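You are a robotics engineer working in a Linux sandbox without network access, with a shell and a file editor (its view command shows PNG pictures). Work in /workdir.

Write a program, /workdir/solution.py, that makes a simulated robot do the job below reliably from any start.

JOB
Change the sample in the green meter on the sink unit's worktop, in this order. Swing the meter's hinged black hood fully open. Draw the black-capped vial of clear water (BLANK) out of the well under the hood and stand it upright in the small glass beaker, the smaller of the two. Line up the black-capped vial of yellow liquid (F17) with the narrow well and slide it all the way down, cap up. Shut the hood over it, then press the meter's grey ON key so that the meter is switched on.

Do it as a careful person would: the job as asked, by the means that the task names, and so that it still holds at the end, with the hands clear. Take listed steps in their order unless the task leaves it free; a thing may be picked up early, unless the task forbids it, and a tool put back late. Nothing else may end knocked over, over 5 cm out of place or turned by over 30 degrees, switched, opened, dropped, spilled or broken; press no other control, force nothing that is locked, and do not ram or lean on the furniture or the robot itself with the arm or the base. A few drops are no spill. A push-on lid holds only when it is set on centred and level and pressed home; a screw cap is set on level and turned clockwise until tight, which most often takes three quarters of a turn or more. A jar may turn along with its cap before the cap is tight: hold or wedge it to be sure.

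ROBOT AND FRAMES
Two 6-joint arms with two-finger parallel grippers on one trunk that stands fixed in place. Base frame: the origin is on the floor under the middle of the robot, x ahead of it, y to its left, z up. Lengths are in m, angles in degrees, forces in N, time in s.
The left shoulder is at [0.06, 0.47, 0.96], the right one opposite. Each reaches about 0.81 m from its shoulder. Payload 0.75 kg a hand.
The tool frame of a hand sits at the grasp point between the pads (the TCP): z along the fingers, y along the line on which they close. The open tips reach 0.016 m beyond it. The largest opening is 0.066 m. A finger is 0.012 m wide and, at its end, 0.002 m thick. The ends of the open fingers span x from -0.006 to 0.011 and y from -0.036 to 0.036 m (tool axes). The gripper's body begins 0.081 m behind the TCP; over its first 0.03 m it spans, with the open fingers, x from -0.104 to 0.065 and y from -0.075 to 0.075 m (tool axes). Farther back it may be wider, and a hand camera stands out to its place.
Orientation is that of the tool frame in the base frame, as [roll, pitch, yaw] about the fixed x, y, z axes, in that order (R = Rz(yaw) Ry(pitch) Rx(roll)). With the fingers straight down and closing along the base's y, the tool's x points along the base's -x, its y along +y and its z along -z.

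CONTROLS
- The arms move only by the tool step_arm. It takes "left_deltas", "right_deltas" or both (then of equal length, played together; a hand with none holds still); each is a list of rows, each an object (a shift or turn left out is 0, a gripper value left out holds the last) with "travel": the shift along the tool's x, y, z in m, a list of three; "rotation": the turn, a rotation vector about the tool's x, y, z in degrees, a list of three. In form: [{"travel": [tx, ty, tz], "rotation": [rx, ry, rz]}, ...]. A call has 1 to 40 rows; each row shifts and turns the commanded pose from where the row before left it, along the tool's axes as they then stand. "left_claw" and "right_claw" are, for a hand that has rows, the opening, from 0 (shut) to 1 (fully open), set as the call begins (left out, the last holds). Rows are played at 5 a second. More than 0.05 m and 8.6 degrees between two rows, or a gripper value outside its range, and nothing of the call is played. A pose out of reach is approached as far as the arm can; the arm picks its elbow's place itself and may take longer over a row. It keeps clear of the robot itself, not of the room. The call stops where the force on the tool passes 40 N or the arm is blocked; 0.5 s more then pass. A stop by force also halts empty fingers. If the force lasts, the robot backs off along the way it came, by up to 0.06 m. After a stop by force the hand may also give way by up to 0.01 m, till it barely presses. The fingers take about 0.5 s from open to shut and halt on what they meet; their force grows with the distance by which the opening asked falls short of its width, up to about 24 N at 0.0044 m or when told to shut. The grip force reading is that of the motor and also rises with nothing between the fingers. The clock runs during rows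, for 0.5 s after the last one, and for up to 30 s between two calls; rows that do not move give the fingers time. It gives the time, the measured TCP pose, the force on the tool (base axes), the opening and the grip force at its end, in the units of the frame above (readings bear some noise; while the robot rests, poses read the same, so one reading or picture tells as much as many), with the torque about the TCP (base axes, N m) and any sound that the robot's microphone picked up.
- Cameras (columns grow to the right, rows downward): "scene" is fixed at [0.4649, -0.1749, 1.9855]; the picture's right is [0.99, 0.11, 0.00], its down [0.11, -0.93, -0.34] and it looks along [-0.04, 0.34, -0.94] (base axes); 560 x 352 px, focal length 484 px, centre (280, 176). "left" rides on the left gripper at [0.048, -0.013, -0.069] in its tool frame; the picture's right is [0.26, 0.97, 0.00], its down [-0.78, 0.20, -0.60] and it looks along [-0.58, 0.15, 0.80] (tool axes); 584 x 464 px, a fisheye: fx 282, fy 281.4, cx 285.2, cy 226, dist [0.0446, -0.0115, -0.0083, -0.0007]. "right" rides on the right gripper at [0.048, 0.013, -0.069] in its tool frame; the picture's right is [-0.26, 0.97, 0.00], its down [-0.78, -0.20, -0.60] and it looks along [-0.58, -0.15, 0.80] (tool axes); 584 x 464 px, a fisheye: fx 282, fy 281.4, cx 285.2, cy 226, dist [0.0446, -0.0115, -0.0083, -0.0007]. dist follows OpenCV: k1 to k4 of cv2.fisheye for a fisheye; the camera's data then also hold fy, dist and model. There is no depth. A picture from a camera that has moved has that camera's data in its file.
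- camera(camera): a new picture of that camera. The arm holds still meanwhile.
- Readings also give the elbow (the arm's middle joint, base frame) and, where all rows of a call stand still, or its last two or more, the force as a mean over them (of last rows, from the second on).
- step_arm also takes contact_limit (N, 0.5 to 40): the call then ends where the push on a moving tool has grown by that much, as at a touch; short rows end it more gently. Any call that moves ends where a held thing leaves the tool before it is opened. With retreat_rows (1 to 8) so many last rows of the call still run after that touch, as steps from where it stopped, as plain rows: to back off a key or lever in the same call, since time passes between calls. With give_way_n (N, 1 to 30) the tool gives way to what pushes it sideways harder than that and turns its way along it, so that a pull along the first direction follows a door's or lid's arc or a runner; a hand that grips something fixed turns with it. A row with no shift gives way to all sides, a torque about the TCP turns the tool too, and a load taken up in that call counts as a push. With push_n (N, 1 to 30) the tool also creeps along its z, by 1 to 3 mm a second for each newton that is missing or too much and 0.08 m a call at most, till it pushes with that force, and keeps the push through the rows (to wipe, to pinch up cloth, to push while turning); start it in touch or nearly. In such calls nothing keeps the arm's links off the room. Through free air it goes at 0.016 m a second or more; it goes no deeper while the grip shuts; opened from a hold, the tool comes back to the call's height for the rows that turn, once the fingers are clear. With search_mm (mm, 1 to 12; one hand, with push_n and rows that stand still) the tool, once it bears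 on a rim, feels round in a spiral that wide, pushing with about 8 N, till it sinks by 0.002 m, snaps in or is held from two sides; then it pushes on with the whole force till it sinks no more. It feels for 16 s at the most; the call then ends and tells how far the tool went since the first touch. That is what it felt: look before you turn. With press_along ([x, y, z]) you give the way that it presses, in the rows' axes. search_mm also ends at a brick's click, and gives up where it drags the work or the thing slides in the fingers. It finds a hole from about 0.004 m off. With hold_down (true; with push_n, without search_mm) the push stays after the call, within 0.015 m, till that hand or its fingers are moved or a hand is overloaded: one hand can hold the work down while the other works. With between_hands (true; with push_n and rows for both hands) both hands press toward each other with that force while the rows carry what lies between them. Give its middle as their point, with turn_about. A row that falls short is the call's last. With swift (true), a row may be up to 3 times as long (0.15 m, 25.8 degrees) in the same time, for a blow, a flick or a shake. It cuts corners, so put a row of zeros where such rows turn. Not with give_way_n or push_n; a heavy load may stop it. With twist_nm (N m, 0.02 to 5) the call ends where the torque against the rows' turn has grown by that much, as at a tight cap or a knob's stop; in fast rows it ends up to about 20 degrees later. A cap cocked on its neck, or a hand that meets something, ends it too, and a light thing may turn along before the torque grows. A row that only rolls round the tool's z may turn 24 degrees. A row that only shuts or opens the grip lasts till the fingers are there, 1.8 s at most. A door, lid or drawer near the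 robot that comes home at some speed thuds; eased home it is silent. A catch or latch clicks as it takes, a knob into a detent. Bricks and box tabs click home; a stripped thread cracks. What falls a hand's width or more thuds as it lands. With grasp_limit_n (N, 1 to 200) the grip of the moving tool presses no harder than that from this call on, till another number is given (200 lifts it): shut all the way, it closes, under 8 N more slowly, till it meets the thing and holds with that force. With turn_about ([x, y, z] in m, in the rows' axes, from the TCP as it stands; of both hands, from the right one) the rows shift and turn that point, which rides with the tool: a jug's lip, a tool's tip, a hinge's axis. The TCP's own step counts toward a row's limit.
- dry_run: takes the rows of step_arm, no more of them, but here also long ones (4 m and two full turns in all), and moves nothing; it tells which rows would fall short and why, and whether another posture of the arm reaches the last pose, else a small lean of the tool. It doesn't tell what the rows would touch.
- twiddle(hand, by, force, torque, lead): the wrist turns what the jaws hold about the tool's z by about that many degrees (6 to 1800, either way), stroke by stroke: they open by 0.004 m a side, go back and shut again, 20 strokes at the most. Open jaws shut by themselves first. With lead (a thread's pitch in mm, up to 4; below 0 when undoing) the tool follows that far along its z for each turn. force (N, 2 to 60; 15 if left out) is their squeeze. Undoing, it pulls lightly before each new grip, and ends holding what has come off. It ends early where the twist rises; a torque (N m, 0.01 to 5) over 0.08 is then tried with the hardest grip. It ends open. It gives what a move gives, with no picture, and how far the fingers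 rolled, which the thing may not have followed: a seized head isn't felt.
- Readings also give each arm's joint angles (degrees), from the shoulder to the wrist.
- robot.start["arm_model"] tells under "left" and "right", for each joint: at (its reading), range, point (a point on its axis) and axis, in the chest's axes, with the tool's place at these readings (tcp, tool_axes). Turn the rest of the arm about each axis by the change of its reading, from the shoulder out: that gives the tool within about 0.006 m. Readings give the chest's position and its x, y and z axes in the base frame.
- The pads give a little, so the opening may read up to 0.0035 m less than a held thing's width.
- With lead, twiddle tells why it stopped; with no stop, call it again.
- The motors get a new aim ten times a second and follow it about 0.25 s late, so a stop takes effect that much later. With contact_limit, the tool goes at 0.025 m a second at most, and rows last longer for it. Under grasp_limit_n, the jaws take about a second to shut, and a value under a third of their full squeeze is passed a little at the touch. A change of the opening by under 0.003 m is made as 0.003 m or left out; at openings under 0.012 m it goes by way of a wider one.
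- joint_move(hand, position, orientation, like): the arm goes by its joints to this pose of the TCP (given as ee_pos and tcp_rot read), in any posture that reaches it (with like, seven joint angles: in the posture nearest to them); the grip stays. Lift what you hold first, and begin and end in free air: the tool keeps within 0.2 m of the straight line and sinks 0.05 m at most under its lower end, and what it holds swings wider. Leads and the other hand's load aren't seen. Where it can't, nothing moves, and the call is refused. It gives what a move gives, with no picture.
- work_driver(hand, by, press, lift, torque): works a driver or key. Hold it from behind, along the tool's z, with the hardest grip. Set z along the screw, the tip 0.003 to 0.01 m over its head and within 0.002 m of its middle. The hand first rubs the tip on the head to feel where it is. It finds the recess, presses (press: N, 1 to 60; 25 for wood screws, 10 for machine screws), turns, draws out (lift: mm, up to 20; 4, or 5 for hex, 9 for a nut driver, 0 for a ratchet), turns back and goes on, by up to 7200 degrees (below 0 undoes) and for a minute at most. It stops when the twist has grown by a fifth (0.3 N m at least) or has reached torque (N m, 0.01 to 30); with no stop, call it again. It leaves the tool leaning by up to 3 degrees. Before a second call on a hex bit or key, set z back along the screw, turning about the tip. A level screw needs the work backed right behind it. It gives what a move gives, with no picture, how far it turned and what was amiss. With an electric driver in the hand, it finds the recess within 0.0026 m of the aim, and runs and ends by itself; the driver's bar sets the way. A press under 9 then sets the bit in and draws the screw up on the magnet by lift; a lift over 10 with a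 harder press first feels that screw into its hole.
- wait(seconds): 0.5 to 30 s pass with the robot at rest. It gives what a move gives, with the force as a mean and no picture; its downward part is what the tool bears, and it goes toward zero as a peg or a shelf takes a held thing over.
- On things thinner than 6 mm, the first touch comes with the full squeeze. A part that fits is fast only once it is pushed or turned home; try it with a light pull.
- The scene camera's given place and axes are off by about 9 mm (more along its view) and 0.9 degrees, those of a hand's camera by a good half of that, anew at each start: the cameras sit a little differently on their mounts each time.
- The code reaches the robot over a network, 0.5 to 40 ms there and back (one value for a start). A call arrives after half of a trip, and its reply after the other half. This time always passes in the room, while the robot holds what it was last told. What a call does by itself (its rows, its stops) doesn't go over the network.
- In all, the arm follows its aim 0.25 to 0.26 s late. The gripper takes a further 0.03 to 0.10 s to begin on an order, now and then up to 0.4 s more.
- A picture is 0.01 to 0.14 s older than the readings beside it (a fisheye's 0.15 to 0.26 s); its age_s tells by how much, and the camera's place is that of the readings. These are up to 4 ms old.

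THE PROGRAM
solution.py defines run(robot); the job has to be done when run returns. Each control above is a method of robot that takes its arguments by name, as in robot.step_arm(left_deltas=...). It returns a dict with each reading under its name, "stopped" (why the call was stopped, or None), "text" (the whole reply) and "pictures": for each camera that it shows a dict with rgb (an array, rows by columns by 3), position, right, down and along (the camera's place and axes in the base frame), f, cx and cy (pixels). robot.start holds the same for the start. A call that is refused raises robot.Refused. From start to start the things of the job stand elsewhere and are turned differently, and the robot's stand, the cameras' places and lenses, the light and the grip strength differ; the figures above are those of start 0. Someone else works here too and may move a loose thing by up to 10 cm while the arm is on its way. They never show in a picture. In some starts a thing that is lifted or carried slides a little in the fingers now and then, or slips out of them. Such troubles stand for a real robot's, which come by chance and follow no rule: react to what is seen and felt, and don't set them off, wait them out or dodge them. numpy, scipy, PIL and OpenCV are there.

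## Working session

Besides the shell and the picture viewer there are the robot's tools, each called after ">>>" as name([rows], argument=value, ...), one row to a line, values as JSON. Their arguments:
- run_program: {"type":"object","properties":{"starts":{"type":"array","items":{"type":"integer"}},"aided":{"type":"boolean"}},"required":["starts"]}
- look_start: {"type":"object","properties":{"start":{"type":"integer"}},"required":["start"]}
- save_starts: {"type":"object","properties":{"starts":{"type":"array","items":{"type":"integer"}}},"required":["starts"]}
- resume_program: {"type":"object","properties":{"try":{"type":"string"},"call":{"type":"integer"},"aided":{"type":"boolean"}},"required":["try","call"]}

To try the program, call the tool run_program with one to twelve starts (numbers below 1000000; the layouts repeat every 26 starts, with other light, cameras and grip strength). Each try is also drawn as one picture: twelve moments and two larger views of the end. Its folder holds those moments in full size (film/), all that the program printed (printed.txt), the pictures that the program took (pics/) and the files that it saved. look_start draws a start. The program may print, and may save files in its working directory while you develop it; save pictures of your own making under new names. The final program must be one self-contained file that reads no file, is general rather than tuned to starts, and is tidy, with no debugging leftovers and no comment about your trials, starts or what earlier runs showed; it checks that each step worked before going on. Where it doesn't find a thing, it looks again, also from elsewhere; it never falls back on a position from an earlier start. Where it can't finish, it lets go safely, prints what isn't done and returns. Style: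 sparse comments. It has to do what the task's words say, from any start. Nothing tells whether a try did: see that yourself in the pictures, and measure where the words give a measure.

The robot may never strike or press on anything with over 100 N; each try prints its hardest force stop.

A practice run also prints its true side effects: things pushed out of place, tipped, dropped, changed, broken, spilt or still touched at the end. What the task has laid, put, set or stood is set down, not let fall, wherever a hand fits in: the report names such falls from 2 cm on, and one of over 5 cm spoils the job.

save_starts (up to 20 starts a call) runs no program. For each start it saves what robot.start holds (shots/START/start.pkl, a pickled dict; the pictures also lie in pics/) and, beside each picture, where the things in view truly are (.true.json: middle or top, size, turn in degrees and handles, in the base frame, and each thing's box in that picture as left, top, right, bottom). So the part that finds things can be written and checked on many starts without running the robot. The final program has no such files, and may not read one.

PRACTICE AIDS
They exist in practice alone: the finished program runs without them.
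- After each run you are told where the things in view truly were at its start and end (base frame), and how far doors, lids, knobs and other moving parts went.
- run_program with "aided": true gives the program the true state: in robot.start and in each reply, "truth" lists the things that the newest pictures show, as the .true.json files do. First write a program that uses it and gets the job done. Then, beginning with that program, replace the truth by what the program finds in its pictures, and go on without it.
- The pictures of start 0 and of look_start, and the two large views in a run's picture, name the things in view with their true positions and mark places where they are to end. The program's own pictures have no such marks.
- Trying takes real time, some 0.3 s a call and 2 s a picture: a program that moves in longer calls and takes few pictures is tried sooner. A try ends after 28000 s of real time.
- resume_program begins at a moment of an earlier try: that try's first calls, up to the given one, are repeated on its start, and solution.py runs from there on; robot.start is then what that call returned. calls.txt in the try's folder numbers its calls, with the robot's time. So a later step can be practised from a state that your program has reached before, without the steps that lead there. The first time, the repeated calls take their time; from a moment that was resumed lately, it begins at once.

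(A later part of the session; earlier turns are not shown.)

```bash
cd /workdir && cat src/d_arm.py src/z_dev.py
```

```text
# ---------------------------------------------------------------- arms

JOINTS = [0, 1, 3, 4, 5, 6]
WRIST = 0.2
REACH = 0.578
SLACK = np.radians([0.15, 0.95, 0.43, 0.1, 0.18, 0.14])
SAG_PER_LEVER = np.radians([0, 2.3, 1.1, 0, 0, 0])
SAG_DRIFT = np.radians([0.1, 0.25, 0.25, 0.15, 0.15, 0.15])
AIM_NOISE = np.array([0.0006] * 3 + [0.0024] * 3)


class Arm:
    """Moves a hand to true poses, making up for its joints' offsets and for their friction."""

    def __init__(self, robot, name, belief):
        self.robot, self.name, self.belief = robot, name, belief
        start = robot.start
        model = start['arm_model'][name]
        chest = frame(start['chest position'], np.transpose(start['chest axes']))
        self.home = np.radians(model['at'])[JOINTS]
        self.limits = np.radians(model['range'])[JOINTS]
        self.points = apply(chest, np.array(model['point'])[JOINTS])
        self.axes = unit(np.array(model['axis'])[JOINTS]) @ chest[:3, :3].T
        self.tool = chest @ frame(model['tcp'], Rotation.from_matrix(np.transpose(model['tool_axes'])).as_matrix())
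        self.shoulder = self.points[1]
        self.q = self.home
        self.read(start)
        self.command = self.q
        self.mount = self.given_mount = inverse(self.reading) @ Picture(start['pictures'][name]).given
        self.calibrated = self.oriented = self.synced = False
        # A moving joint trails its command by sag + slack * direction; both are learnt on the way.
        self.play = np.r_[np.zeros(6), SLACK]
        self.play_spread = np.diag(np.r_[SAG_DRIFT, 0.2 * SLACK] ** 2)

    def chain(self, q):
        """The tool's pose and the joints' places and axes."""
        T, places, ways = np.eye(4), [], []
        for axis, point, angle in zip(self.axes, self.points, q - self.home):
            places.append(apply(T, point))
            ways.append(T[:3, :3] @ axis)
            axes = turn(axis * angle)
            T = T @ frame(point - axes @ point, axes)
        return T @ self.tool, np.array(places), np.array(ways)

    def forward(self, q):
        T, places, ways = self.chain(q)
        return T, np.c_[np.cross(ways, T[:3, 3] - places), ways].T

    def solids(self):
        T, places, _ = self.chain(self.q + self.belief.errors(self.name)[0])
        joint = box(*[(-0.04, 0.04)] * 3)
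        return [np.vstack([joint + a, joint + b]) for a, b in zip(places[1:], places[2:])] + [
            apply(T, solid) for solid in hand_solids(self.opening) + PALM]

    def cloud(self, opening):
        """Points all over the hand, in the tool's frame."""
        camera = apply(self.given_mount, box((-0.021, 0.021), (-0.021, 0.021), (-0.025, 0)))
        return edge_points(hand_solids(opening) + PALM + [camera])

    def backward(self, goal, q):
        for _ in range(40):
            T, jacobian = self.forward(q)
            step = np.linalg.solve(jacobian.T @ jacobian + 1e-5 * np.eye(6), jacobian.T @ gap(goal, T))
            q = q + step / max(1, np.abs(step).max() / 0.4)
            if np.abs(step).max() < 1e-4:
                break
        return q

    def read(self, reply):
        axes = Rotation.from_euler('xyz', reply[self.name + '_tcp_rot'], degrees=True).as_matrix()
        self.reading = frame(reply[self.name + '_ee_pos'], axes)
        self.opening = reply[self.name + '_opening']
        self.q = self.backward(self.reading, np.radians(reply[self.name + '_joint angles'])[JOINTS])

    @property
    def pose(self):
        offsets, rest = self.belief.errors(self.name)
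        return nudge(self.forward(self.q + offsets)[0], rest)

    def joints_for(self, goal, near):
        offsets, rest = self.belief.errors(self.name)
        return self.backward(nudge(goal, -rest), near + offsets) - offsets

    def strain(self, goal):
        """How awkward a pose is for the arm: 0 at ease, infinite beyond its reach."""
        if np.linalg.norm(apply(goal, [0, 0, -WRIST]) - self.shoulder) > REACH + 0.015:
            return np.inf
        waist = np.radians(self.heading(goal[:3, 3])) * self.axes[0, 2]
        q = self.joints_for(goal, np.r_[waist, np.radians([0, 80, 0, 70, 0])])
        offsets, rest = self.belief.errors(self.name)
        stretch = np.linalg.norm(apply(self.forward(q)[0], [0, 0, -WRIST]) - self.shoulder)
        if (np.abs(gap(nudge(self.forward(q + offsets)[0], rest), goal)).max() > 0.001 or stretch > REACH
                or q[4] < np.radians(12) or np.any(np.abs(q - self.limits.mean(1)) > np.ptp(self.limits, axis=1) / 2 - 0.05)):
            return np.inf
        return (max(stretch - REACH + 0.035, 0) / 0.025) ** 2 + (max(0.5 - q[4], 0) / 0.2) ** 2

    def heading(self, place):
        return np.degrees(np.arctan2(*(place - self.shoulder)[1::-1]))

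    def lag(self, q, way):
        return SAG_PER_LEVER * self.forward(q)[1][2] + self.play[:6] + self.play[6:] * way

    def learn(self, way):
        spill = np.linalg.pinv(self.forward(self.q)[1], 0.02) * AIM_NOISE
        noise = spill @ spill.T + np.diag(np.where(way == 0, 1.0, 1e-7))
        H = np.c_[np.eye(6), np.diag(way)]
        gain = self.play_spread @ H.T @ np.linalg.inv(H @ self.play_spread @ H.T + noise)
        self.play += gain @ np.clip(self.command - self.q - self.lag(self.q, way), -0.015, 0.015)
        self.play_spread -= gain @ H @ self.play_spread

    def play_rows(self, commands, **options):
        """Sends joint commands as rows; gives why the arm stopped, if it did."""
        last, rows = self.forward(self.command)[0], []
        for q in commands:
            goal = self.forward(q)[0]
            twist = gap(goal, last)
            count = int(max(np.linalg.norm(twist[:3]) / 0.045, np.linalg.norm(twist[3:]) / 0.14)) + 1
            for _ in range(count):
                travel, rotation = twist.reshape(2, 3) @ last[:3, :3] / count
                rows.append({'travel': travel.tolist(), 'rotation': np.degrees(rotation).tolist()})
                last = nudge(last, twist / count)
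        for first in range(0, len(rows), 40):
            reply = self.robot.step_arm(**{self.name + '_deltas': rows[first:first + 40]}, **options)
            self.read(reply)
            if reply['stopped']:
                self.command, self.synced = self.q, False
                return reply['stopped']
        self.command = commands[-1]

    def follow(self, goals, free=True, **options):
        """Takes the hand through true poses; `free` says that it touches nothing on the way."""
        before, q, way, commands = self.pose, self.q, np.zeros(6), []
        for goal in goals:
            target = self.joints_for(goal, q)
            driven = np.abs(target - q) > np.radians(0.04)
            way = np.where(driven, np.sign(target - q), way)
            if not commands:
                commands.append(q + self.lag(q, way))
            q = np.where(driven, target, q)
            commands.append(q + self.lag(q, way))
        stopped = self.play_rows(commands + [commands[-1]] * 2, **options)
        self.account(before, stopped)
        if free and not stopped:
            self.learn(way)
        return stopped

    def account(self, before, stopped=None):
        twist = gap(self.pose, before)
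        distance = np.linalg.norm(twist[:3]) + 0.1 * np.linalg.norm(twist[3:])
        self.belief.moved(self.name, distance)
        self.play_spread[:6, :6] += np.diag(SAG_DRIFT ** 2) * (8 if stopped else min(0.04 + distance / 0.2, 1))

    def swing(self, goal):
        """A move by the joints through free air, after which the commanded pose is known exactly."""
        before, q = self.pose, self.joints_for(goal, self.q)
        aim = self.forward(q)[0]
        self.read(self.robot.joint_move(
            hand=self.name, position=aim[:3, 3].tolist(), like=np.insert(np.degrees(q), 2, 0).tolist(),
            orientation=Rotation.from_matrix(aim[:3, :3]).as_euler('xyz', degrees=True).tolist()))
        self.command, self.synced = q, True
        self.account(before)

    def line(self, goal, speed=0.12, start=None):
        start = self.pose if start is None else start
        twist = gap(goal, start)
        count = int(max(np.linalg.norm(twist[:3]), 0.2 * np.linalg.norm(twist[3:])) * 5 / speed) + 2
        shares = np.arange(1, count + 1) / count
        return [nudge(start, twist * (0.5 * s + 0.5 * np.sin(s * np.pi / 2))) for s in shares]

    def go(self, goal, speed=0.12, within=None):
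        stopped = self.follow(self.line(goal, speed))
        for _ in range(5 if within else 0):
            miss = np.abs(gap(goal, self.pose))
            if stopped or max(np.hypot(*miss[:2]), 0.6 * miss[2], 0.06 * miss[3:].max()) < within:
                break
            stopped = self.follow([goal])
        return stopped

    def grip(self, width, force=200, rows=4):
        self.read(self.robot.step_arm(**{self.name + '_deltas': [{'travel': [0, 0, 0]}] * rows,
                                         self.name + '_claw': min(width / 0.066, 1.0)}, grasp_limit_n=force))
        return self.opening

    def look(self):
        pic = Picture(self.robot.camera(camera=self.name)['pictures'][self.name])
        self.q = self.backward(pic.given @ inverse(self.given_mount), self.q)
        pic.pose = self.pose @ self.mount
        if self.calibrated:
            for solid in hand_solids(self.opening):
                pic.hide(solid, self.pose)
        return pic


class Belief:
    """Kalman filter over the meter's pose (x, y, z, yaw) and the errors of both arms and the scene camera."""
    AT = {'left': 4, 'right': 16, 'scene': 28}
    REST = np.array([0.0015] * 3 + [0.005] * 3)

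    def __init__(self):
        arm = np.r_[[0.045] * 6, self.REST]
        self.x = np.zeros(34)
        self.spread = np.diag(np.r_[0.05, 0.05, 0.004, 0.1, arm, arm, [0.012] * 3, [0.016] * 3] ** 2)
        self.x[2] = WORKTOP
        self.hood, self.placed = 0.0, False

    @property
    def meter(self):
        return frame(self.x[:3], turn(self.x[3] * UP))

    def errors(self, name):
        return self.x[self.AT[name]:][:6], self.x[self.AT[name] + 6:][:6]

    def moved(self, name, distance):
        rest = self.AT[name] + 6 + np.arange(6)
        fade = np.ones(len(self.x))
        fade[rest] = np.exp(-distance / 0.4)
        self.x *= fade
        self.spread *= np.outer(fade, fade)
        self.spread[rest, rest] += (1 - fade[rest] ** 2) * self.REST ** 2

    def loosen(self, shift, yaw):
        self.spread[[0, 1, 3], [0, 1, 3]] += np.square([shift, shift, yaw])

    def replace_meter(self, meter):
        self.x[[0, 1, 3]] = *meter[:2, 3], np.arctan2(meter[1, 0], meter[0, 0])
        self.spread[[0, 1, 3]] = self.spread[:, [0, 1, 3]] = 0
        self.loosen(0.04, 0.1)

    def jacobian(self, name, place, joints=None):
        """How a twist of the hand (or scene camera) against the meter follows from the state."""
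        H = np.zeros((6, len(self.x)))
        H[:3, :3] = -np.eye(3)
        H[:, 3] = -np.r_[np.cross(UP, place - self.x[:3]), UP]
        block = np.eye(6) if joints is None else np.c_[joints, np.eye(6)]
        H[:, self.AT[name]:self.AT[name] + block.shape[1]] = block
        return H

    def update(self, H, twist, told):
        seen = H @ self.spread @ H.T
        link = self.spread @ H.T
        self.x += link @ np.linalg.solve(seen, twist)
        self.spread -= link @ np.linalg.solve(np.eye(6) + told @ seen, told) @ link.T
        self.spread = (self.spread + self.spread.T) / 2




# ---- development hooks
import pickle as _pk, functools as _ft, traceback as _tb, time as _time
np.set_printoptions(precision=2, suppress=True, linewidth=200)
_U = np.array([1000] * 3 + [57.3] * 3)
_N = open('notes.txt', 'w'); _LOG = []; _S = dict(job=None, depth=0, T={}, call=0)
def note(*a): print('  ' * _S['depth'] + ' '.join(map(str, a)), file=_N, flush=True)
def _fmt(x):
    if isinstance(x, (Arm, Thing)): return x.name
    if isinstance(x, Picture): return 'pic%s' % getattr(x, 'n', '?')
    if isinstance(x, np.ndarray): return str(np.round((x[:3, 3] if x.shape == (4, 4) else x) * 1000, 1))
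    if isinstance(x, float): return '%.4g' % x
    if isinstance(x, (tuple, list)): return '(' + ', '.join(map(_fmt, x)) + ')'
    return str(x)
def _trace(cls, name, after=None, quiet=False):
    f = getattr(cls, name, None)
    if f is None: return
    @_ft.wraps(f)
    def g(self, *a, **k):
        if not quiet: note('>', name, _fmt(a), k or '', '#%d' % _S['call'])
        _S['depth'] += 1
        try: r = f(self, *a, **k)
        except Exception as e:
            note('!!', name, repr(e)); raise
        finally: _S['depth'] -= 1
        if after: after(self, a, r)
        return r
    setattr(cls, name, g)
def _keep(pic, arm):
    j = _S['job']; pic.n = len(_LOG); h = j.vial_in('hand')
    _LOG.append(dict(pic=pic, call=_S['call'], arm=arm and arm.name, tool=arm and arm.pose, mount=arm and arm.mount, opening=arm and arm.opening, q=arm and arm.q, meter=j.belief.meter, hood=j.belief.hood,
                     held=h and h.name, in_hand=h and h.in_hand.copy(), beaker=j.beaker.pose, truth=_S.get('last'), dots=[]))
    note('pic', pic.n, arm and arm.name)
_F0 = Fit.__init__
def _finit(self, pic, *a, **k):
    _F0(self, pic, *a, **k)
    if hasattr(pic, 'n'): _LOG[pic.n]['dots'].append(np.vstack([f[1] for f in self.found]))
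    note('fit', _fmt(pic), self.hits, self.sought, '%.2f' % self.share, *(['sur %.0f' % (self.x[:6] @ np.linalg.solve(a[2][:6, :6] + np.diag(AIM_NOISE ** 2), self.x[:6]))] if len(self.x) == 7 else []), 'x', self.x * 1000, 'err', self.error * 1000)
Fit.__init__ = _finit
def _tracked(j, a, r):
    B = j.belief; arm = a[1] if len(a) > 1 else None
    if hasattr(a[0], 'n') and r: _LOG[a[0].n].update(meter=B.meter, hood=B.hood, tool=arm and arm.pose, tracked=True)
    note('track', r, 'meter', B.x[:4] * [1000, 1000, 1000, 57.3], 'hood %.1f' % np.degrees(B.hood), *(('dq', np.degrees(B.errors(arm.name)[0]), 'rest', B.errors(arm.name)[1] * _U) if arm else ()))
_trace(Arm, 'look', lambda s, a, r: _keep(r, s), True); _trace(Job, 'scene', lambda s, a, r: _keep(r, None), True)
_trace(Arm, 'follow', lambda s, a, r: note('mv', s.name[0], len(a[0]), _fmt(a[0][-1]), 'miss', gap(s.pose, a[0][-1]) * _U, 'F', _S['r'][s.name + '_contact_force'], 'op', s.opening, r or ''), True)
_trace(Arm, 'grip', lambda s, a, r: note('grip', a, r, _S['r'][s.name + '_grip_force']), True)
_trace(Job, 'track', _tracked, True)
def _where(x):
    if x.place == 'hand': return 'in_hand %s %.1f' % (np.round(apply(inverse(x.in_hand), GRIP) * 1000, 1), np.degrees(np.arctan2(-x.in_hand[0, 2], -x.in_hand[2, 2])))
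    return '%s %s' % (x.place, _fmt(x.pose))
for _n in ('see', 'confirm', 'plan', 'hood_plan', 'see_meter', 'display_lit', 'in_well', 'whereabouts', 'see_lying', 'lying_plan'):
    _trace(Job, _n, lambda s, a, r, n=_n: note(n, '->', _fmt(r), *[x.name[4:] + ' ' + _where(x) for x in a if isinstance(x, Thing)]), True)
_trace(Job, 'look', lambda s, a, r: s.vial_in('hand') and note(_where(s.vial_in('hand'))), True)
for _n in ('survey', 'calibrate', 'view_meter', 'locate', 'swing_hood', 'lead_hood', 'switch_on', 'press_key', 'pick', 'put', 'bring', 'recover', 'search', 'pick_lying', 'finish', 'refresh', 'lay'):
    _trace(Job, _n)
_J0 = Job.__init__
def _jinit(self, robot): _S['job'] = self; _J0(self, robot)
Job.__init__ = _jinit
class _Spy:
    def __init__(s, r): s.r = r; s.start = r.start; s.Refused = r.Refused; s.rec = []
    def __getattr__(s, n):
        def f(**k):
            r = getattr(s.r, n)(**k); _S['call'] += 1
            s.rec.append((n, k, {a: b for a, b in r.items() if a != 'pictures'}))
            if 'left_ee_pos' in r: _S['r'] = r
            extra = [l for l in r['text'].split('\n') if l and not l.startswith(('t:', 'left', 'right', 'chest'))]
            if n != 'camera' and extra: note('TEXT', extra)
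            if n == 'camera':
                _S['last'] = r.get('truth')
                if r.get('truth'): note('true', [(t['name'].split()[-1], t.get('centre'), t.get('now', t.get('tilt'))) for t in r['truth'] if t['name'] in ('meter hood', 'small beaker', 'sample vial', 'turbidity meter')])
            return r
        return f
_run = run
def run(robot):
    spy = _Spy(robot); t0 = _time.process_time()
    try: _run(spy)
    finally:
        note('cpu', _time.process_time() - t0)
        for l in _LOG:
            p = l.pop('pic'); l.update(pose=p.pose, given=p.given, focal=p.focal, centre=p.centre, dist=p.dist, hidden=np.packbits(p.hidden > 0))
        _pk.dump(_LOG, open('log.pkl', 'wb')); _pk.dump(spy.rec, open('rec.pkl', 'wb'))
```

```bash
cd /workdir && cat src/e_bench.py
```

```text
# ---------------------------------------------------------------- what stands where

WORK_ZONE = [(0.22, 0.72), (-0.5, 0.5)]
STANDING = (0.008, 0.008, 0.002, 0, 0, 0)
HANGING = (0.0015, 0.0005, 0.004, 0.015, 0.04, 0)


    """Something is not as the plan needs it."""


class Thing:
    """Its place is one of: worktop, well, beaker, hand, lost."""

    def __init__(self, name, parts, place):
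        self.name, self.parts, self.place = name, parts, place
        self.pose = self.in_hand = self.tilt = None

    @property
    def foot(self):
        return self.pose[:3, 3]


class Bench:
    """Keeps track of the things, and moves the hands about between them."""

    def __init__(self, robot):
        self.robot = robot
        self.belief = Belief()
        self.arms = [Arm(robot, name, self.belief) for name in ARMS]
        self.active = None
        self.beaker = Thing('the small beaker', [RIM], 'lost')
        self.blank = Thing('the BLANK vial', [CAP], 'well')
        self.sample = Thing('the F17 vial', [CAP, LIQUID], 'lost')
        self.vials = [self.blank, self.sample]
        self.clutter = None

    def at(self, point):
        return apply(self.belief.meter, point)

    @property
    def floor(self):
        return self.belief.x[2]

    def vial_in(self, place):
        return next((vial for vial in self.vials if vial.place == place), None)

    def pose_of(self, thing):
        return frame(self.at(WELL)) if thing.place == 'well' else thing.pose

    # ------------------------------------------------------------ keeping clear

    def clearance(self, points, skip=()):
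        gaps = [points[:, 2].min() - self.floor + 0.01]
        if self.belief.placed:
            gaps.append(box_distance(points, self.belief.meter, CASE.solid))
            gaps += [box_distance(points, self.belief.meter @ hood_frame(self.belief.hood), part.solid) for part in HOOD]
        if self.beaker not in skip and self.beaker.pose is not None:
            gaps.append(tube_distance(points, self.beaker.pose, RIM_RADIUS + 0.003, BEAKER_FLOOR + CAP_HIGH))
        for vial in self.vials:
            if vial not in skip and vial.place in ('well', 'worktop'):
                gaps.append(tube_distance(points, self.pose_of(vial), CAP_RADIUS, CAP_HIGH))
        return min(gaps)

    def load(self, arm):
        """Points all over the hand and what it holds."""
        vial = self.vial_in('hand') if arm is self.active else None
        return np.vstack([arm.cloud(arm.opening)] + ([apply(vial.in_hand, VIAL)] if vial else []))

    def way(self, arm, goal, speed):
        """The shortest of a few ways to a pose that keeps clear of the things."""
        cloud, start = self.load(arm), arm.pose
        wanted = min(0.02, *[0.8 * self.clearance(apply(T, cloud)) for T in (start, goal)])
        middle = nudge(start, gap(goal, start) / 2)
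        inward = unit((arm.shoulder - middle[:3, 3]) * [1, 1, 0])
        detours = [[shifted(T, up * UP + back * inward) for T in stops]
                   for up, back in ((0.02, 0), (0.03, 0.02), (0, 0.05), (0.05, 0.06), (0.09, 0.05), (0.1, 0.12))
                   for stops in ([middle], [start, goal])]
        best, most = None, -np.inf
        for detour in [[]] + detours:
            if most < wanted and all(np.isfinite(arm.strain(T)) for T in detour):
                path = [T for a, b in zip([start] + detour, detour + [goal]) for T in arm.line(b, speed, a)]
                room = min(self.clearance(apply(T, cloud)) for T in path)
                if room > most:
                    best, most = path, room
        return best

    def travel(self, arm, goal, speed=0.15):
        for _ in range(3):
            stopped = arm.follow(self.way(arm, goal, speed))
            self.check_grip()
            if not stopped:
                return
            speed /= 2
        raise Again

    def check_grip(self):
        vial = self.vial_in('hand')
        if vial:
            vial.pose = self.active.pose @ vial.in_hand
            if self.active.opening < 0.015:
                vial.place = 'lost'
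                raise Again

    def park(self, arm):
        goal = hand_pose(arm.shoulder + [0.3, 0, 0.19], 0, 45)
        if not arm.synced and arm.pose[2, 3] > self.floor + 0.2 and not self.vial_in('hand'):
            with contextlib.suppress(self.robot.Refused):
                arm.swing(goal)
        if np.abs(gap(goal, arm.pose)).max() > 0.08:
            self.travel(arm, goal, 0.2)

    def use(self, arm):
        """Clears the other arm away and makes sure that this one knows its camera and the meter."""
        if arm is not self.active:
            for other in self.arms:
                self.park(other)
            self.active = arm
        if not arm.calibrated:
            self.calibrate(arm)
        if self.belief.placed and not arm.oriented:
            self.view_meter(arm, -0.03, 0.17)
            self.view_meter(arm, 0.02, 0.12)
            arm.oriented = True

    def calibrate(self, arm):
        rest, best = arm.pose, 0
        for by in ([0, 0, 0], [0, -0.25, 0], [0, 0, 0.4], [0, 0.3, -0.4], [0, -0.25, -0.6]):
            arm.go(nudge(rest, np.r_[0, 0, 0, by]))
            mount, fit = fit_mount(arm.look(), arm.given_mount, arm.opening)
            if fit.share > best and fit.count > 70:
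                arm.mount, best = mount, fit.share
            if best > 0.95:
                break
        if best < 0.7:
            raise Trouble('the %s camera does not show the fingers' % arm.name)
        arm.calibrated = True

    # ------------------------------------------------------------ taking pictures

    def scene(self):
        pic = Picture(self.robot.camera(camera='scene')['pictures']['scene'])
        pic.pose = nudge(pic.given, self.belief.errors('scene')[0])
        for arm in self.arms:
            for solid in arm.solids():
                pic.hide(solid, np.eye(4), 1)
        return pic

    def look(self, arm):
        """A picture from the hand; a held vial is measured in it and then masked out."""
        pic, vial = arm.look(), self.vial_in('hand')
        if vial:
            self.check_grip()
            fits = []
            for slide in (0, -0.004, 0.004, -0.008):
                if not fits or fits[-1][1].share < 0.8:
                    fits.append(fit_thing(pic, vial.parts, vial.pose @ frame(slide * UP), HANGING, (9, 5, 3, 2)))
            pose, fit = max(fits, key=lambda pair: pair[1].count)
            if fit.share > 0.4 and fit.count >= 12:
                vial.pose, vial.in_hand = pose, inverse(arm.pose) @ pose
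            pic.hide(VIAL, vial.pose)
        return pic

    def view(self, arm, target, height, swivel=0):
        """A picture from about `height` over the target."""
        heading = arm.heading(target) + swivel
        ahead = turn(np.radians(heading) * UP)[:, 0]
        cloud, best, least = self.load(arm), None, np.inf
        for back, rise, tilt in itertools.product(np.arange(0, 0.36, 0.04), (0, 0.03, 0.06), (15, 25, 35, 45)):
            goal = hand_pose(target + (height + rise) * UP - back * ahead, heading, tilt)
            sight = apply(inverse(goal @ arm.mount), target)
            cost = ((np.arctan2(sight[1], sight[2]) + 0.4) / 0.12) ** 2 + 12 * back + 20 * rise + abs(tilt - 22) / 20
            if cost < least and self.clearance(apply(goal, cloud)) > 0.025:
                cost += 2 * arm.strain(goal)
                if cost < least:
                    best, least = goal, cost
        if best is None:
            raise Again
        self.travel(arm, best)
        return self.look(arm)

    # ------------------------------------------------------------ the meter

    def track(self, pic, arm=None, hood_spread=0.01):
        """Refines the belief from the meter's outline in a picture; tells whether it was there."""
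        belief = self.belief
        if arm:
            T, mount = arm.pose, arm.mount
            H = belief.jacobian(arm.name, T[:3, 3], arm.forward(arm.q + belief.errors(arm.name)[0])[1])
        else:
            T, mount = pic.pose, np.eye(4)
            H = belief.jacobian('scene', T[:3, 3])
        spread = np.diag(np.r_[np.zeros(6), hood_spread ** 2])
        spread[:6, :6] = H @ belief.spread @ H.T

        def place(x):
            return meter_frames(inverse(nudge(T, x) @ mount) @ belief.meter, belief.hood + x[6])
        fit = Fit(pic, BODY + HOOD, place, spread, (9, 5, 3, 2))
        if fit.share < 0.6 and np.sqrt(np.trace(spread[:3, :3])) > 0.004:
            points, normals = meter_outline(pic, place(np.zeros(7))[0], belief.hood)
            swings = Rotation.from_rotvec(box(*[np.arange(-0.22, 0.22, 0.01)] * 2, [0])).as_matrix()
            swing = swings[np.argmax(contrast(pic, pic.project(points @ swings), normals, 3))]
            start = np.r_[gap(pic.pose @ frame(axes=swing) @ inverse(mount), T), 0]
            fit = Fit(pic, BODY + HOOD, place, spread, (14, 9, 5, 3, 2, 2), start)
        surprise = fit.x[:6] @ np.linalg.solve(spread[:6, :6] + np.diag(AIM_NOISE ** 2), fit.x[:6])
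        if fit.count < 50 or fit.share < 0.5 or surprise > 60:
            return False
        told = fit.told[:6, :6] - np.outer(fit.told[:6, 6], fit.told[6, :6]) / (fit.told[6, 6] + hood_spread ** -2)
        belief.update(H, fit.x[:6], told)
        belief.hood += fit.x[6] * (hood_spread > 0.02)
        pic.pose = arm.pose @ mount if arm else nudge(pic.given, belief.errors('scene')[0])
        return True

    def see_meter(self, pic, arm=None, hood_spread=0.01):
        """Tracks the meter where it was, near there, or wherever the picture shows it."""
        belief = self.belief
        before = belief.x.copy(), belief.spread.copy()
        if belief.placed:
            for _ in range(2):
                if self.track(pic, arm, hood_spread):
                    return True
                belief.loosen(0.015, 0.08)
        meter = spot_meter(pic, self.floor, belief.hood)
        if meter is not None:
            belief.replace_meter(meter)
            if self.track(pic, arm, hood_spread):
                belief.placed = True
                return True
        belief.x, belief.spread = before
        return False

    def view_meter(self, arm, x=0.02, height=0.13, hood=False):
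        """Looks at the meter from above; with `hood`, measures how far that is open."""
        for side, rise in ((0, 0), (0.04, 0.05), (-0.04, 0.05), (0, 0.1)):
            pic = self.view(arm, self.at([x, side, METER_TOP]), height + rise)
            if hood:
                self.belief.hood = spot_hood(pic, self.belief.meter)
            if self.see_meter(pic, arm, 0.05 if hood else 0.01):
                return pic
            self.see_meter(self.scene())
        raise Trouble('the meter is not to be seen')

    def display_lit(self, pic):
        pixels = pic.pixels(self.at(box(np.linspace(-0.048, -0.028, 12), np.linspace(-0.03, 0.03, 30), [0.053])))
        case = pic.pixels(self.at(box((-0.064, -0.061), np.linspace(-0.03, 0.03, 9), [METER_TOP])))
        return np.percentile(sample(pic.grey, pixels), 90) > np.median(sample(pic.grey, case))

    def in_well(self, pic, vial):
        """Whether the vial's glass shows over the well, light against the black disc."""
        pose = frame(self.at(WELL))
        glass = pic.pixels(apply(pose, box((-0.004, 0.004), (-0.004, 0.004), np.arange(0.028, 0.056, 0.003))))
        free = sample(np.maximum(pic.hidden, pic.mask(CAP.solid, pose)), glass) == 0
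        disc = np.median(sample(pic.grey, pic.pixels(self.at(ring(0.034, METER_TOP, WELL[0])))))
        if free.sum() < 4 or np.median(sample(pic.grey, glass[free])) < 1.6 * disc + 6:
            return False
        tint = np.max(sample(pic.yellow, glass[free]) / (sample(pic.grey, glass[free]) + 20))
        return (tint > 0.12) == (vial is self.sample)

    # ------------------------------------------------------------ vials and beaker

    def confirm(self, pic, thing, pose):
        """Fits a standing thing near a likely pose, and takes note of it if it is there."""
        parts = thing.parts if pic.dist else thing.parts[:1]
        pose, fit = fit_thing(pic, parts, pose, STANDING, (9, 5, 3, 2) if pic.dist else (4, 2, 2))
        if fit.count < (14 if pic.dist else 7) or fit.share < (0.4 if pic.dist else 0.3):
            return False
        if thing is not self.beaker:
            tint = yellowness(pic, pose) if pic.dist else None
            if fit.share < 0.5 or (tint is not None and (tint > 0.1) != (thing is self.sample)):
                return False
        thing.pose, thing.place = pose, 'worktop'
        return True

    def see(self, pic, thing, zone):
        """Searches a zone of the worktop for a thing that stands there."""
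        others = [other for other in self.vials + [self.beaker]
                  if other is not thing and other.place == 'worktop']
        for pose in (spot_rims if thing is self.beaker else spot_caps)(pic, zone, self.floor):
            middle = apply(pose, [0.03 * UP])
            if (box_distance(middle, self.belief.meter, CASE.solid) > 0.008
                    and all(np.linalg.norm(other.foot - pose[:3, 3]) > 0.022 for other in others)
                    and self.confirm(pic, thing, pose)):
                return True
        return False

    def refresh(self):
        """Checks with the scene camera whether things have been moved, and where the worktop is bare."""
        pic = self.scene()
        self.see_meter(pic)
        for thing in (self.beaker, self.sample, self.blank):
            old = thing.pose
            if thing.place == 'worktop' and pic.shows(apply(old, RIM.solid)).all():
                if self.see(pic, thing, zone_about(old[:3, 3], 0.012)):
                    thing.pose = old
                else:
                    self.see(pic, thing, zone_about(old[:3, 3], 0.13))
        steps = np.hypot(*np.gradient(np.log(cv2.GaussianBlur(pic.grey, (0, 0), 0.8) + 20)))
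        layer = PlanView(pic, WORK_ZONE).layer(self.floor, steps)
        self.clutter = np.where(np.isnan(layer), True if self.clutter is None else self.clutter, layer > 0.04)
        return pic

    def sweep(self):
        """Pictures from both hands that together cover the work zone."""
        for arm in self.arms:
            side = np.sign(arm.shoulder[1])
            self.use(arm)
            for x, y in ((0.45, 0.25), (0.42, 0.05), (0.55, 0.12), (0.5, -0.08)):
                with contextlib.suppress(Again):
                    yield self.view(arm, np.array([x, side * y, self.floor + 0.05]), 0.19), arm

    def survey(self):
        for arm in self.arms:
            self.park(arm)
        pic = self.refresh()
        if not self.belief.placed:
            if not any(self.see_meter(*shot) for shot in self.sweep()):
                raise Trouble('the meter is not to be found')
            pic = self.refresh()
        for thing in (self.sample, self.beaker):
            if not self.see(pic, thing, WORK_ZONE):
                self.search(thing)

    def search(self, thing):
        for arm in self.arms:
            self.park(arm)
        if not (self.see(self.refresh(), thing, WORK_ZONE)
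                or any(self.see(pic, thing, WORK_ZONE) for pic, _ in self.sweep())):
            raise Trouble('%s is not to be found' % thing.name)

    def locate(self, arm, thing):
        """Looks for a standing thing near where it was, from one side after another."""
        last = thing.foot
        left = turn(np.radians(arm.heading(last)) * UP)[:, 1]
        for side, height in ((0, 0.12), (0.06, 0.17), (-0.06, 0.17)):
            pic = self.view(arm, last + RIM_HEIGHT * UP + side * left, height)
            self.track(pic, arm)
            if self.see(pic, thing, zone_about(last, 0.03)) or self.see(pic, thing, zone_about(last, 0.14)):
                return pic
        thing.place = 'lost'
        raise Again

    def free_spots(self):
        """Bare places on the worktop, within the span of the things that stand on it."""
        known = np.vstack([self.at(CASE.solid)] + [thing.foot for thing in self.vials + [self.beaker]
                                                   if thing.place == 'worktop'])
        low, high = known.min(0) + [0.05, -0.04, 0], known.max(0)
        room = cv2.distanceTransform(1 - self.clutter.astype(np.uint8), cv2.DIST_L2, 3) * PlanView.CELL
        for spot in box(np.arange(low[0], high[0], 0.025), np.arange(low[1], high[1], 0.025), [self.floor]):
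            cell = np.round((spot[:2] - np.min(WORK_ZONE, 1)) / PlanView.CELL).astype(int) + PlanView.BORDER
            if (room[tuple(np.clip(cell, 0, np.array(room.shape) - 1))] > 0.03
                    and self.clearance(spot + [0.03 * UP]) > 0.039):
                yield spot
```

```bash
cd /workdir && cat src/f_job.py
```

```text
# ---------------------------------------------------------------- the job

HOLD = 0.0685
CARRY = 0.085
RELAY_COST = 4
PINCH = np.array([0.004, 0.0, 0.0135])
TILTS = (30, 35, 25, 40, 45, 50, 55, 60)
SWIVELS = (0, -12, 12, -25, 25, -40, 40, -60, 60)
MOUTHS = {'well': METER_TOP - WELL[2], 'beaker': RIM_HEIGHT - BEAKER_FLOOR, 'worktop': 0.0}


def withdrawn(pose, by):
    return shifted(pose, -by * pose[:3, 2])


def first_of(options):
    return min(options, key=lambda option: option[0], default=(np.inf, None, None))


class Job(Bench):
    # ------------------------------------------------------------ planning

    def foot(self, goal):
        """Where a vial's foot comes to stand in the well, in the beaker or on a spot."""
        place, spot = goal
        return self.at(WELL) if place == 'well' else self.beaker.foot + BEAKER_FLOOR * UP if place == 'beaker' else spot

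    def stance(self, arm, tilt, foot, vial):
        """The cost and the best heading of a hand that holds a vial standing at `foot`."""
        skip = [vial] + [self.beaker] * int(np.linalg.norm(foot - self.beaker.foot) < RIM_RADIUS)
        cloud, best = arm.cloud(0.042), (np.inf, None)
        for swivel in SWIVELS:
            heading = arm.heading(foot) + swivel
            low = hand_pose(foot + HOLD * UP, heading, tilt, GRIP)
            cost = (swivel / 40) ** 2 + (max(abs(heading) - 50, 0) / 20) ** 2
            if cost < best[0]:
                cost += max(arm.strain(shifted(low, (self.floor + CARRY - foot[2]) * UP)), arm.strain(low))
            if cost < best[0]:
                room = min(self.clearance(apply(T, cloud), skip) for T in (low, withdrawn(low, 0.05)))
                best = first_of([best, (cost + (np.inf if room < 0.005 else (max(0.02 - room, 0) / 0.008) ** 2), heading)])
        return best

    def plan(self, vial, place):
        """The arm, tilt and goal of a vial's next move: its place, or a free spot where the grip is changed."""
        grips = {(arm, tilt): (max(tilt - 30, 0) / 12) ** 2 + 0.1 * (tilt < 30) + 0.5 * (arm is not self.active)
                 for arm in self.arms for tilt in TILTS}

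        def costs(foot, keys):
            return {grip: self.stance(*grip, foot, vial)[0] for grip in keys}
        if vial.place == 'hand':
            take = {(self.active, vial.tilt): 0}
            grips.update(take)
        else:
            take = {grip: cost + grips[grip] for grip, cost in costs(self.pose_of(vial)[:3, 3], grips).items()}
        leave = costs(self.foot((place, None)), grips)
        best = first_of((take[grip] + leave[grip], grip, (place, None)) for grip in take)
        if best[0] > RELAY_COST:
            firsts = sorted(take, key=take.get)[:4]
            seconds = sorted(grips, key=lambda grip: grips[grip] + leave[grip])[:3]
            for spot in self.free_spots():
                here = costs(spot, {*firsts, *seconds})
                onward = RELAY_COST + min(grips[grip] + leave[grip] + here[grip] for grip in seconds)
                best = first_of([best] + [(take[grip] + here[grip] + onward, grip, ('worktop', spot)) for grip in firsts])
        if not np.isfinite(best[0]):
            raise Trouble('%s cannot be brought to the %s' % (vial.name, place))
        return *best[1], best[2]

    # ------------------------------------------------------------ vials

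    def pick(self, arm, tilt, vial):
        heading = self.stance(arm, tilt, self.pose_of(vial)[:3, 3], vial)[1]
        if heading is None:
            raise Again

        def grasp():
            return hand_pose(self.pose_of(vial)[:3, 3] + HOLD * UP, heading, tilt, GRIP)

        def check():
            pic = arm.look()
            if not (self.track(pic, arm) if vial.place == 'well' else self.confirm(pic, vial, vial.pose)):
                self.travel(arm, withdrawn(grasp(), 0.06))
                raise Again
        arm.grip(0.042)
        self.travel(arm, withdrawn(grasp(), 0.05))
        check()
        arm.go(withdrawn(grasp(), 0.022), 0.06)
        check()
        arm.go(grasp(), 0.04, 0.0012)
        if vial.place != 'well':
            check()
        if not 0.021 < arm.grip(0, 20) < 0.029:
            arm.grip(0.042)
            arm.go(withdrawn(grasp(), 0.05), 0.06)
            raise Again
        vial.in_hand = inverse(arm.pose) @ frame(self.pose_of(vial)[:3, 3], turn(np.radians(heading) * UP))
        vial.in_hand[1, 3] = 0
        rise = self.floor + CARRY - self.pose_of(vial)[2, 3]
        vial.place, vial.tilt = 'hand', tilt
        arm.follow(arm.line(shifted(arm.pose, rise * UP), 0.05), free=False)
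        self.look(arm)

    def put(self, arm, vial, goal):
        place = goal[0]
        heading = self.stance(arm, vial.tilt, self.foot(goal), vial)[1]
        axes, mouth = turn(np.radians(heading) * UP), MOUTHS[place]

        def over(height):
            return frame(self.foot(goal) + axes @ [0.003 * (place == 'beaker'), 0, height], axes) @ inverse(vial.in_hand)

        def check():
            pic = self.look(arm)
            if place == 'well' and not self.track(pic, arm):
                self.view_meter(arm)
                raise Again
            if place == 'beaker' and not self.confirm(pic, self.beaker, self.beaker.pose):
                self.locate(arm, self.beaker)
                raise Again

        def lower(height, speed):
            """Tells whether the vial's foot has got down that far."""
            arm.follow(arm.line(over(height), speed), free=False)
            self.look(arm)
            return vial.foot[2] - self.foot(goal)[2] - height < 0.004
        self.travel(arm, over(mouth + 0.015 if mouth else CARRY), 0.1)
        check()
        for height in (0.006, 0.004):
            arm.go(over(mouth + height), 0.04, 0.0008 if place == 'well' else 0.002)
            check()
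        bottom = -0.001
        if place == 'beaker':
            tips = edge_points(fingers(0.031), 0.002)
            bottom = next((height for height in np.arange(-0.001, 0.008, 0.001) if tube_distance(
                apply(over(height), tips), self.beaker.pose, 0.03, RIM_HEIGHT, RIM_RADIUS - 0.001) > 0.001), 0.008)
        if mouth and not (lower(mouth - 0.006, 0.02) and lower(bottom + 0.006, 0.04)):
            arm.follow(arm.line(over(mouth + 0.012), 0.04), free=False)
            raise Again
        lower(bottom, 0.02)
        arm.grip(0.031 if place == 'beaker' else 0.038)
        vial.place = 'lost'
        arm.go(withdrawn(shifted(arm.pose, 0.018 * UP), 0.002), 0.04)
        arm.go(withdrawn(arm.pose, 0.025), 0.06)
        self.whereabouts(arm.look(), vial)

    def whereabouts(self, pic, vial):
        """Tells whether the picture shows where a vial that has left the hand stands."""
        near_well = np.linalg.norm((vial.foot - self.at(WELL))[:2]) < 0.03
        if near_well and self.vial_in('well') is None and self.in_well(pic, vial):
            vial.place = 'well'
            return True
        if self.confirm(pic, vial, vial.pose) or self.see(pic, vial, zone_about(vial.foot, 0.15)):
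            if np.linalg.norm((vial.foot - self.beaker.foot)[:2]) < RIM_RADIUS:
                vial.place = 'beaker'
            return True
        return False

    def recover(self, vial):
        arm = self.active
        self.robot.wait(seconds=2)
        arm.go(shifted(arm.pose, 0.03 * UP))
        arm.grip(0.066)
        last = np.r_[vial.foot[:2], self.floor + 0.04]
        for swivel, height in ((0, 0.14), (30, 0.18), (-30, 0.18)):
            pic = self.view(arm, last, height, swivel)
            self.track(pic, arm)
            if self.whereabouts(pic, vial):
                return
        self.search(vial)

    def bring(self, vial, place):
        for _ in range(24):
            if vial.place == place:
                return
            with contextlib.suppress(Again):
                if vial.place == 'lost':
                    self.recover(vial)
                    continue
                if self.beaker.place == 'lost':
                    self.search(self.beaker)
                self.refresh()
                arm, tilt, goal = self.plan(vial, place)
                if vial.place == 'hand':
                    self.put(arm, vial, goal)
                    continue
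                self.use(arm)
                if goal[0] == 'beaker':
                    self.locate(arm, self.beaker)
                if vial.place == 'well':
                    self.view_meter(arm)
                else:
                    self.locate(arm, vial)
                if self.plan(vial, place)[0] is arm:
                    self.pick(arm, self.plan(vial, place)[1], vial)
        raise Trouble('%s does not get into the %s' % (vial.name, place))

    # ------------------------------------------------------------ hood and key

    def hood_plan(self):
        best = (np.inf, None, None)
        for arm, swivel, shut, wide in itertools.product(self.arms, (0, -8, 8, -16, 16), (50, 40), range(45, 75, 5)):
            cost = (swivel / 8) ** 2 + (50 - shut) / 20 + ((wide - 48) / 14) ** 2 + 0.5 * (arm is not self.active)
            for angle in (HOOD_OPEN, 0, HOOD_OPEN / 2):
                if cost < best[0]:
                    cost += arm.strain(self.tab_pose(angle, swivel, shut, wide)) / 2
            best = first_of([best, (cost, arm, (swivel, shut, wide))])
        if best[1] is None:
            raise Trouble('the hood is out of reach')
        return best[1:]

    def tab_pose(self, angle, swivel, shut, wide):
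        tilt = shut + (wide - shut) * angle / HOOD_OPEN
        return hand_pose(self.at(apply(hood_frame(angle), TAB)), np.degrees(self.belief.x[3]) + swivel, tilt, PINCH)

    def lead_hood(self, arm, end, grasp):
        """Pinches the hood's tab from its sides and leads it round the hinge."""
        start = self.belief.hood
        away = self.belief.meter[:3, :3] @ unit(np.array([-1, 0, 0.7 + 0.4 * start]))
        arm.grip(0.05)
        for distance, speed in ((0.04, 0.15), (0.012, 0.05)):
            self.travel(arm, shifted(self.tab_pose(start, *grasp), distance * away), speed)
            if not self.track(arm.look(), arm):
                raise Again
        arm.go(self.tab_pose(start, *grasp), 0.04, 0.001)
        if arm.grip(0, 6, 3) > 0.03:
            angles = np.linspace(start, end, 4 + int(16 * abs(end - start)))[1:]
            arm.follow([self.tab_pose(angle, *grasp) for angle in angles], free=False)
            self.belief.hood = np.clip(end, 0, HOOD_OPEN)
        arm.grip(0.05)
        arm.go(withdrawn(shifted(arm.pose, 0.005 * UP), 0.03))
        self.belief.loosen(0.003, 0.02)

    def swing_hood(self, goal):
        for attempt in range(7):
            with contextlib.suppress(Again):
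                self.use(self.hood_plan()[0])
                self.view_meter(self.active, hood=True)
                if abs(self.belief.hood - goal) < np.radians(2 + 0.3 * attempt):
                    return
                arm, grasp = self.hood_plan()
                if arm is self.active:
                    self.lead_hood(arm, goal + np.radians(4 if goal else -2.5), grasp)
        raise Trouble('the hood does not follow')

    def press_key(self, arm, tilt, depth):
        def over_key(height):
            return hand_pose(self.at(ON_KEY) + height * UP, arm.heading(self.at(ON_KEY)), tilt, TIP)
        arm.grip(0, 8)
        for height, speed in ((0.04, 0.15), (0.015, 0.06)):
            self.travel(arm, over_key(height), speed)
            if not self.track(arm.look(), arm):
                raise Again
        arm.go(over_key(0.007), 0.05, 0.0015)
        arm.follow(arm.line(over_key(-depth), 0.02), free=False)
        arm.follow(arm.line(over_key(0.03), 0.08), free=False)

    def switch_on(self):
        for attempt in range(6):
            key = self.at(ON_KEY) + 0.04 * UP
            cost, arm, tilt = first_of(
                (arm.strain(hand_pose(key, arm.heading(key), tilt, TIP)) + tilt / 20 + (arm is not self.active), arm, tilt)
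                for arm in self.arms for tilt in (10, 20, 30, 40, 50))
            if not np.isfinite(cost):
                raise Trouble('the ON key is out of reach')
            with contextlib.suppress(Again):
                self.use(arm)
                if self.display_lit(self.view_meter(arm, -0.03, 0.12)):
                    return
                self.press_key(arm, tilt, 0.004 + 0.0007 * attempt)
        raise Trouble('the display stays dark')

    def finish(self):
        for arm in self.arms:
            self.park(arm)


def run(robot):
    job = Job(robot)
    steps = [('find the things', job.survey),
             ('open the hood', lambda: job.swing_hood(HOOD_OPEN)),
             ('stand the BLANK vial in the beaker', lambda: job.bring(job.blank, 'beaker')),
             ('slide the F17 vial into the well', lambda: job.bring(job.sample, 'well')),
             ('shut the hood', lambda: job.swing_hood(0.0)),
             ('switch the meter on', job.switch_on)]
    for k, (_, step) in enumerate(steps):
        try:
            step()
        except (Trouble, Again, robot.Refused) as trouble:
            print('Stopped: %s. Not done: %s.' % (trouble, ', '.join(name for name, _ in steps[k:])))
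            break
    job.finish()
```

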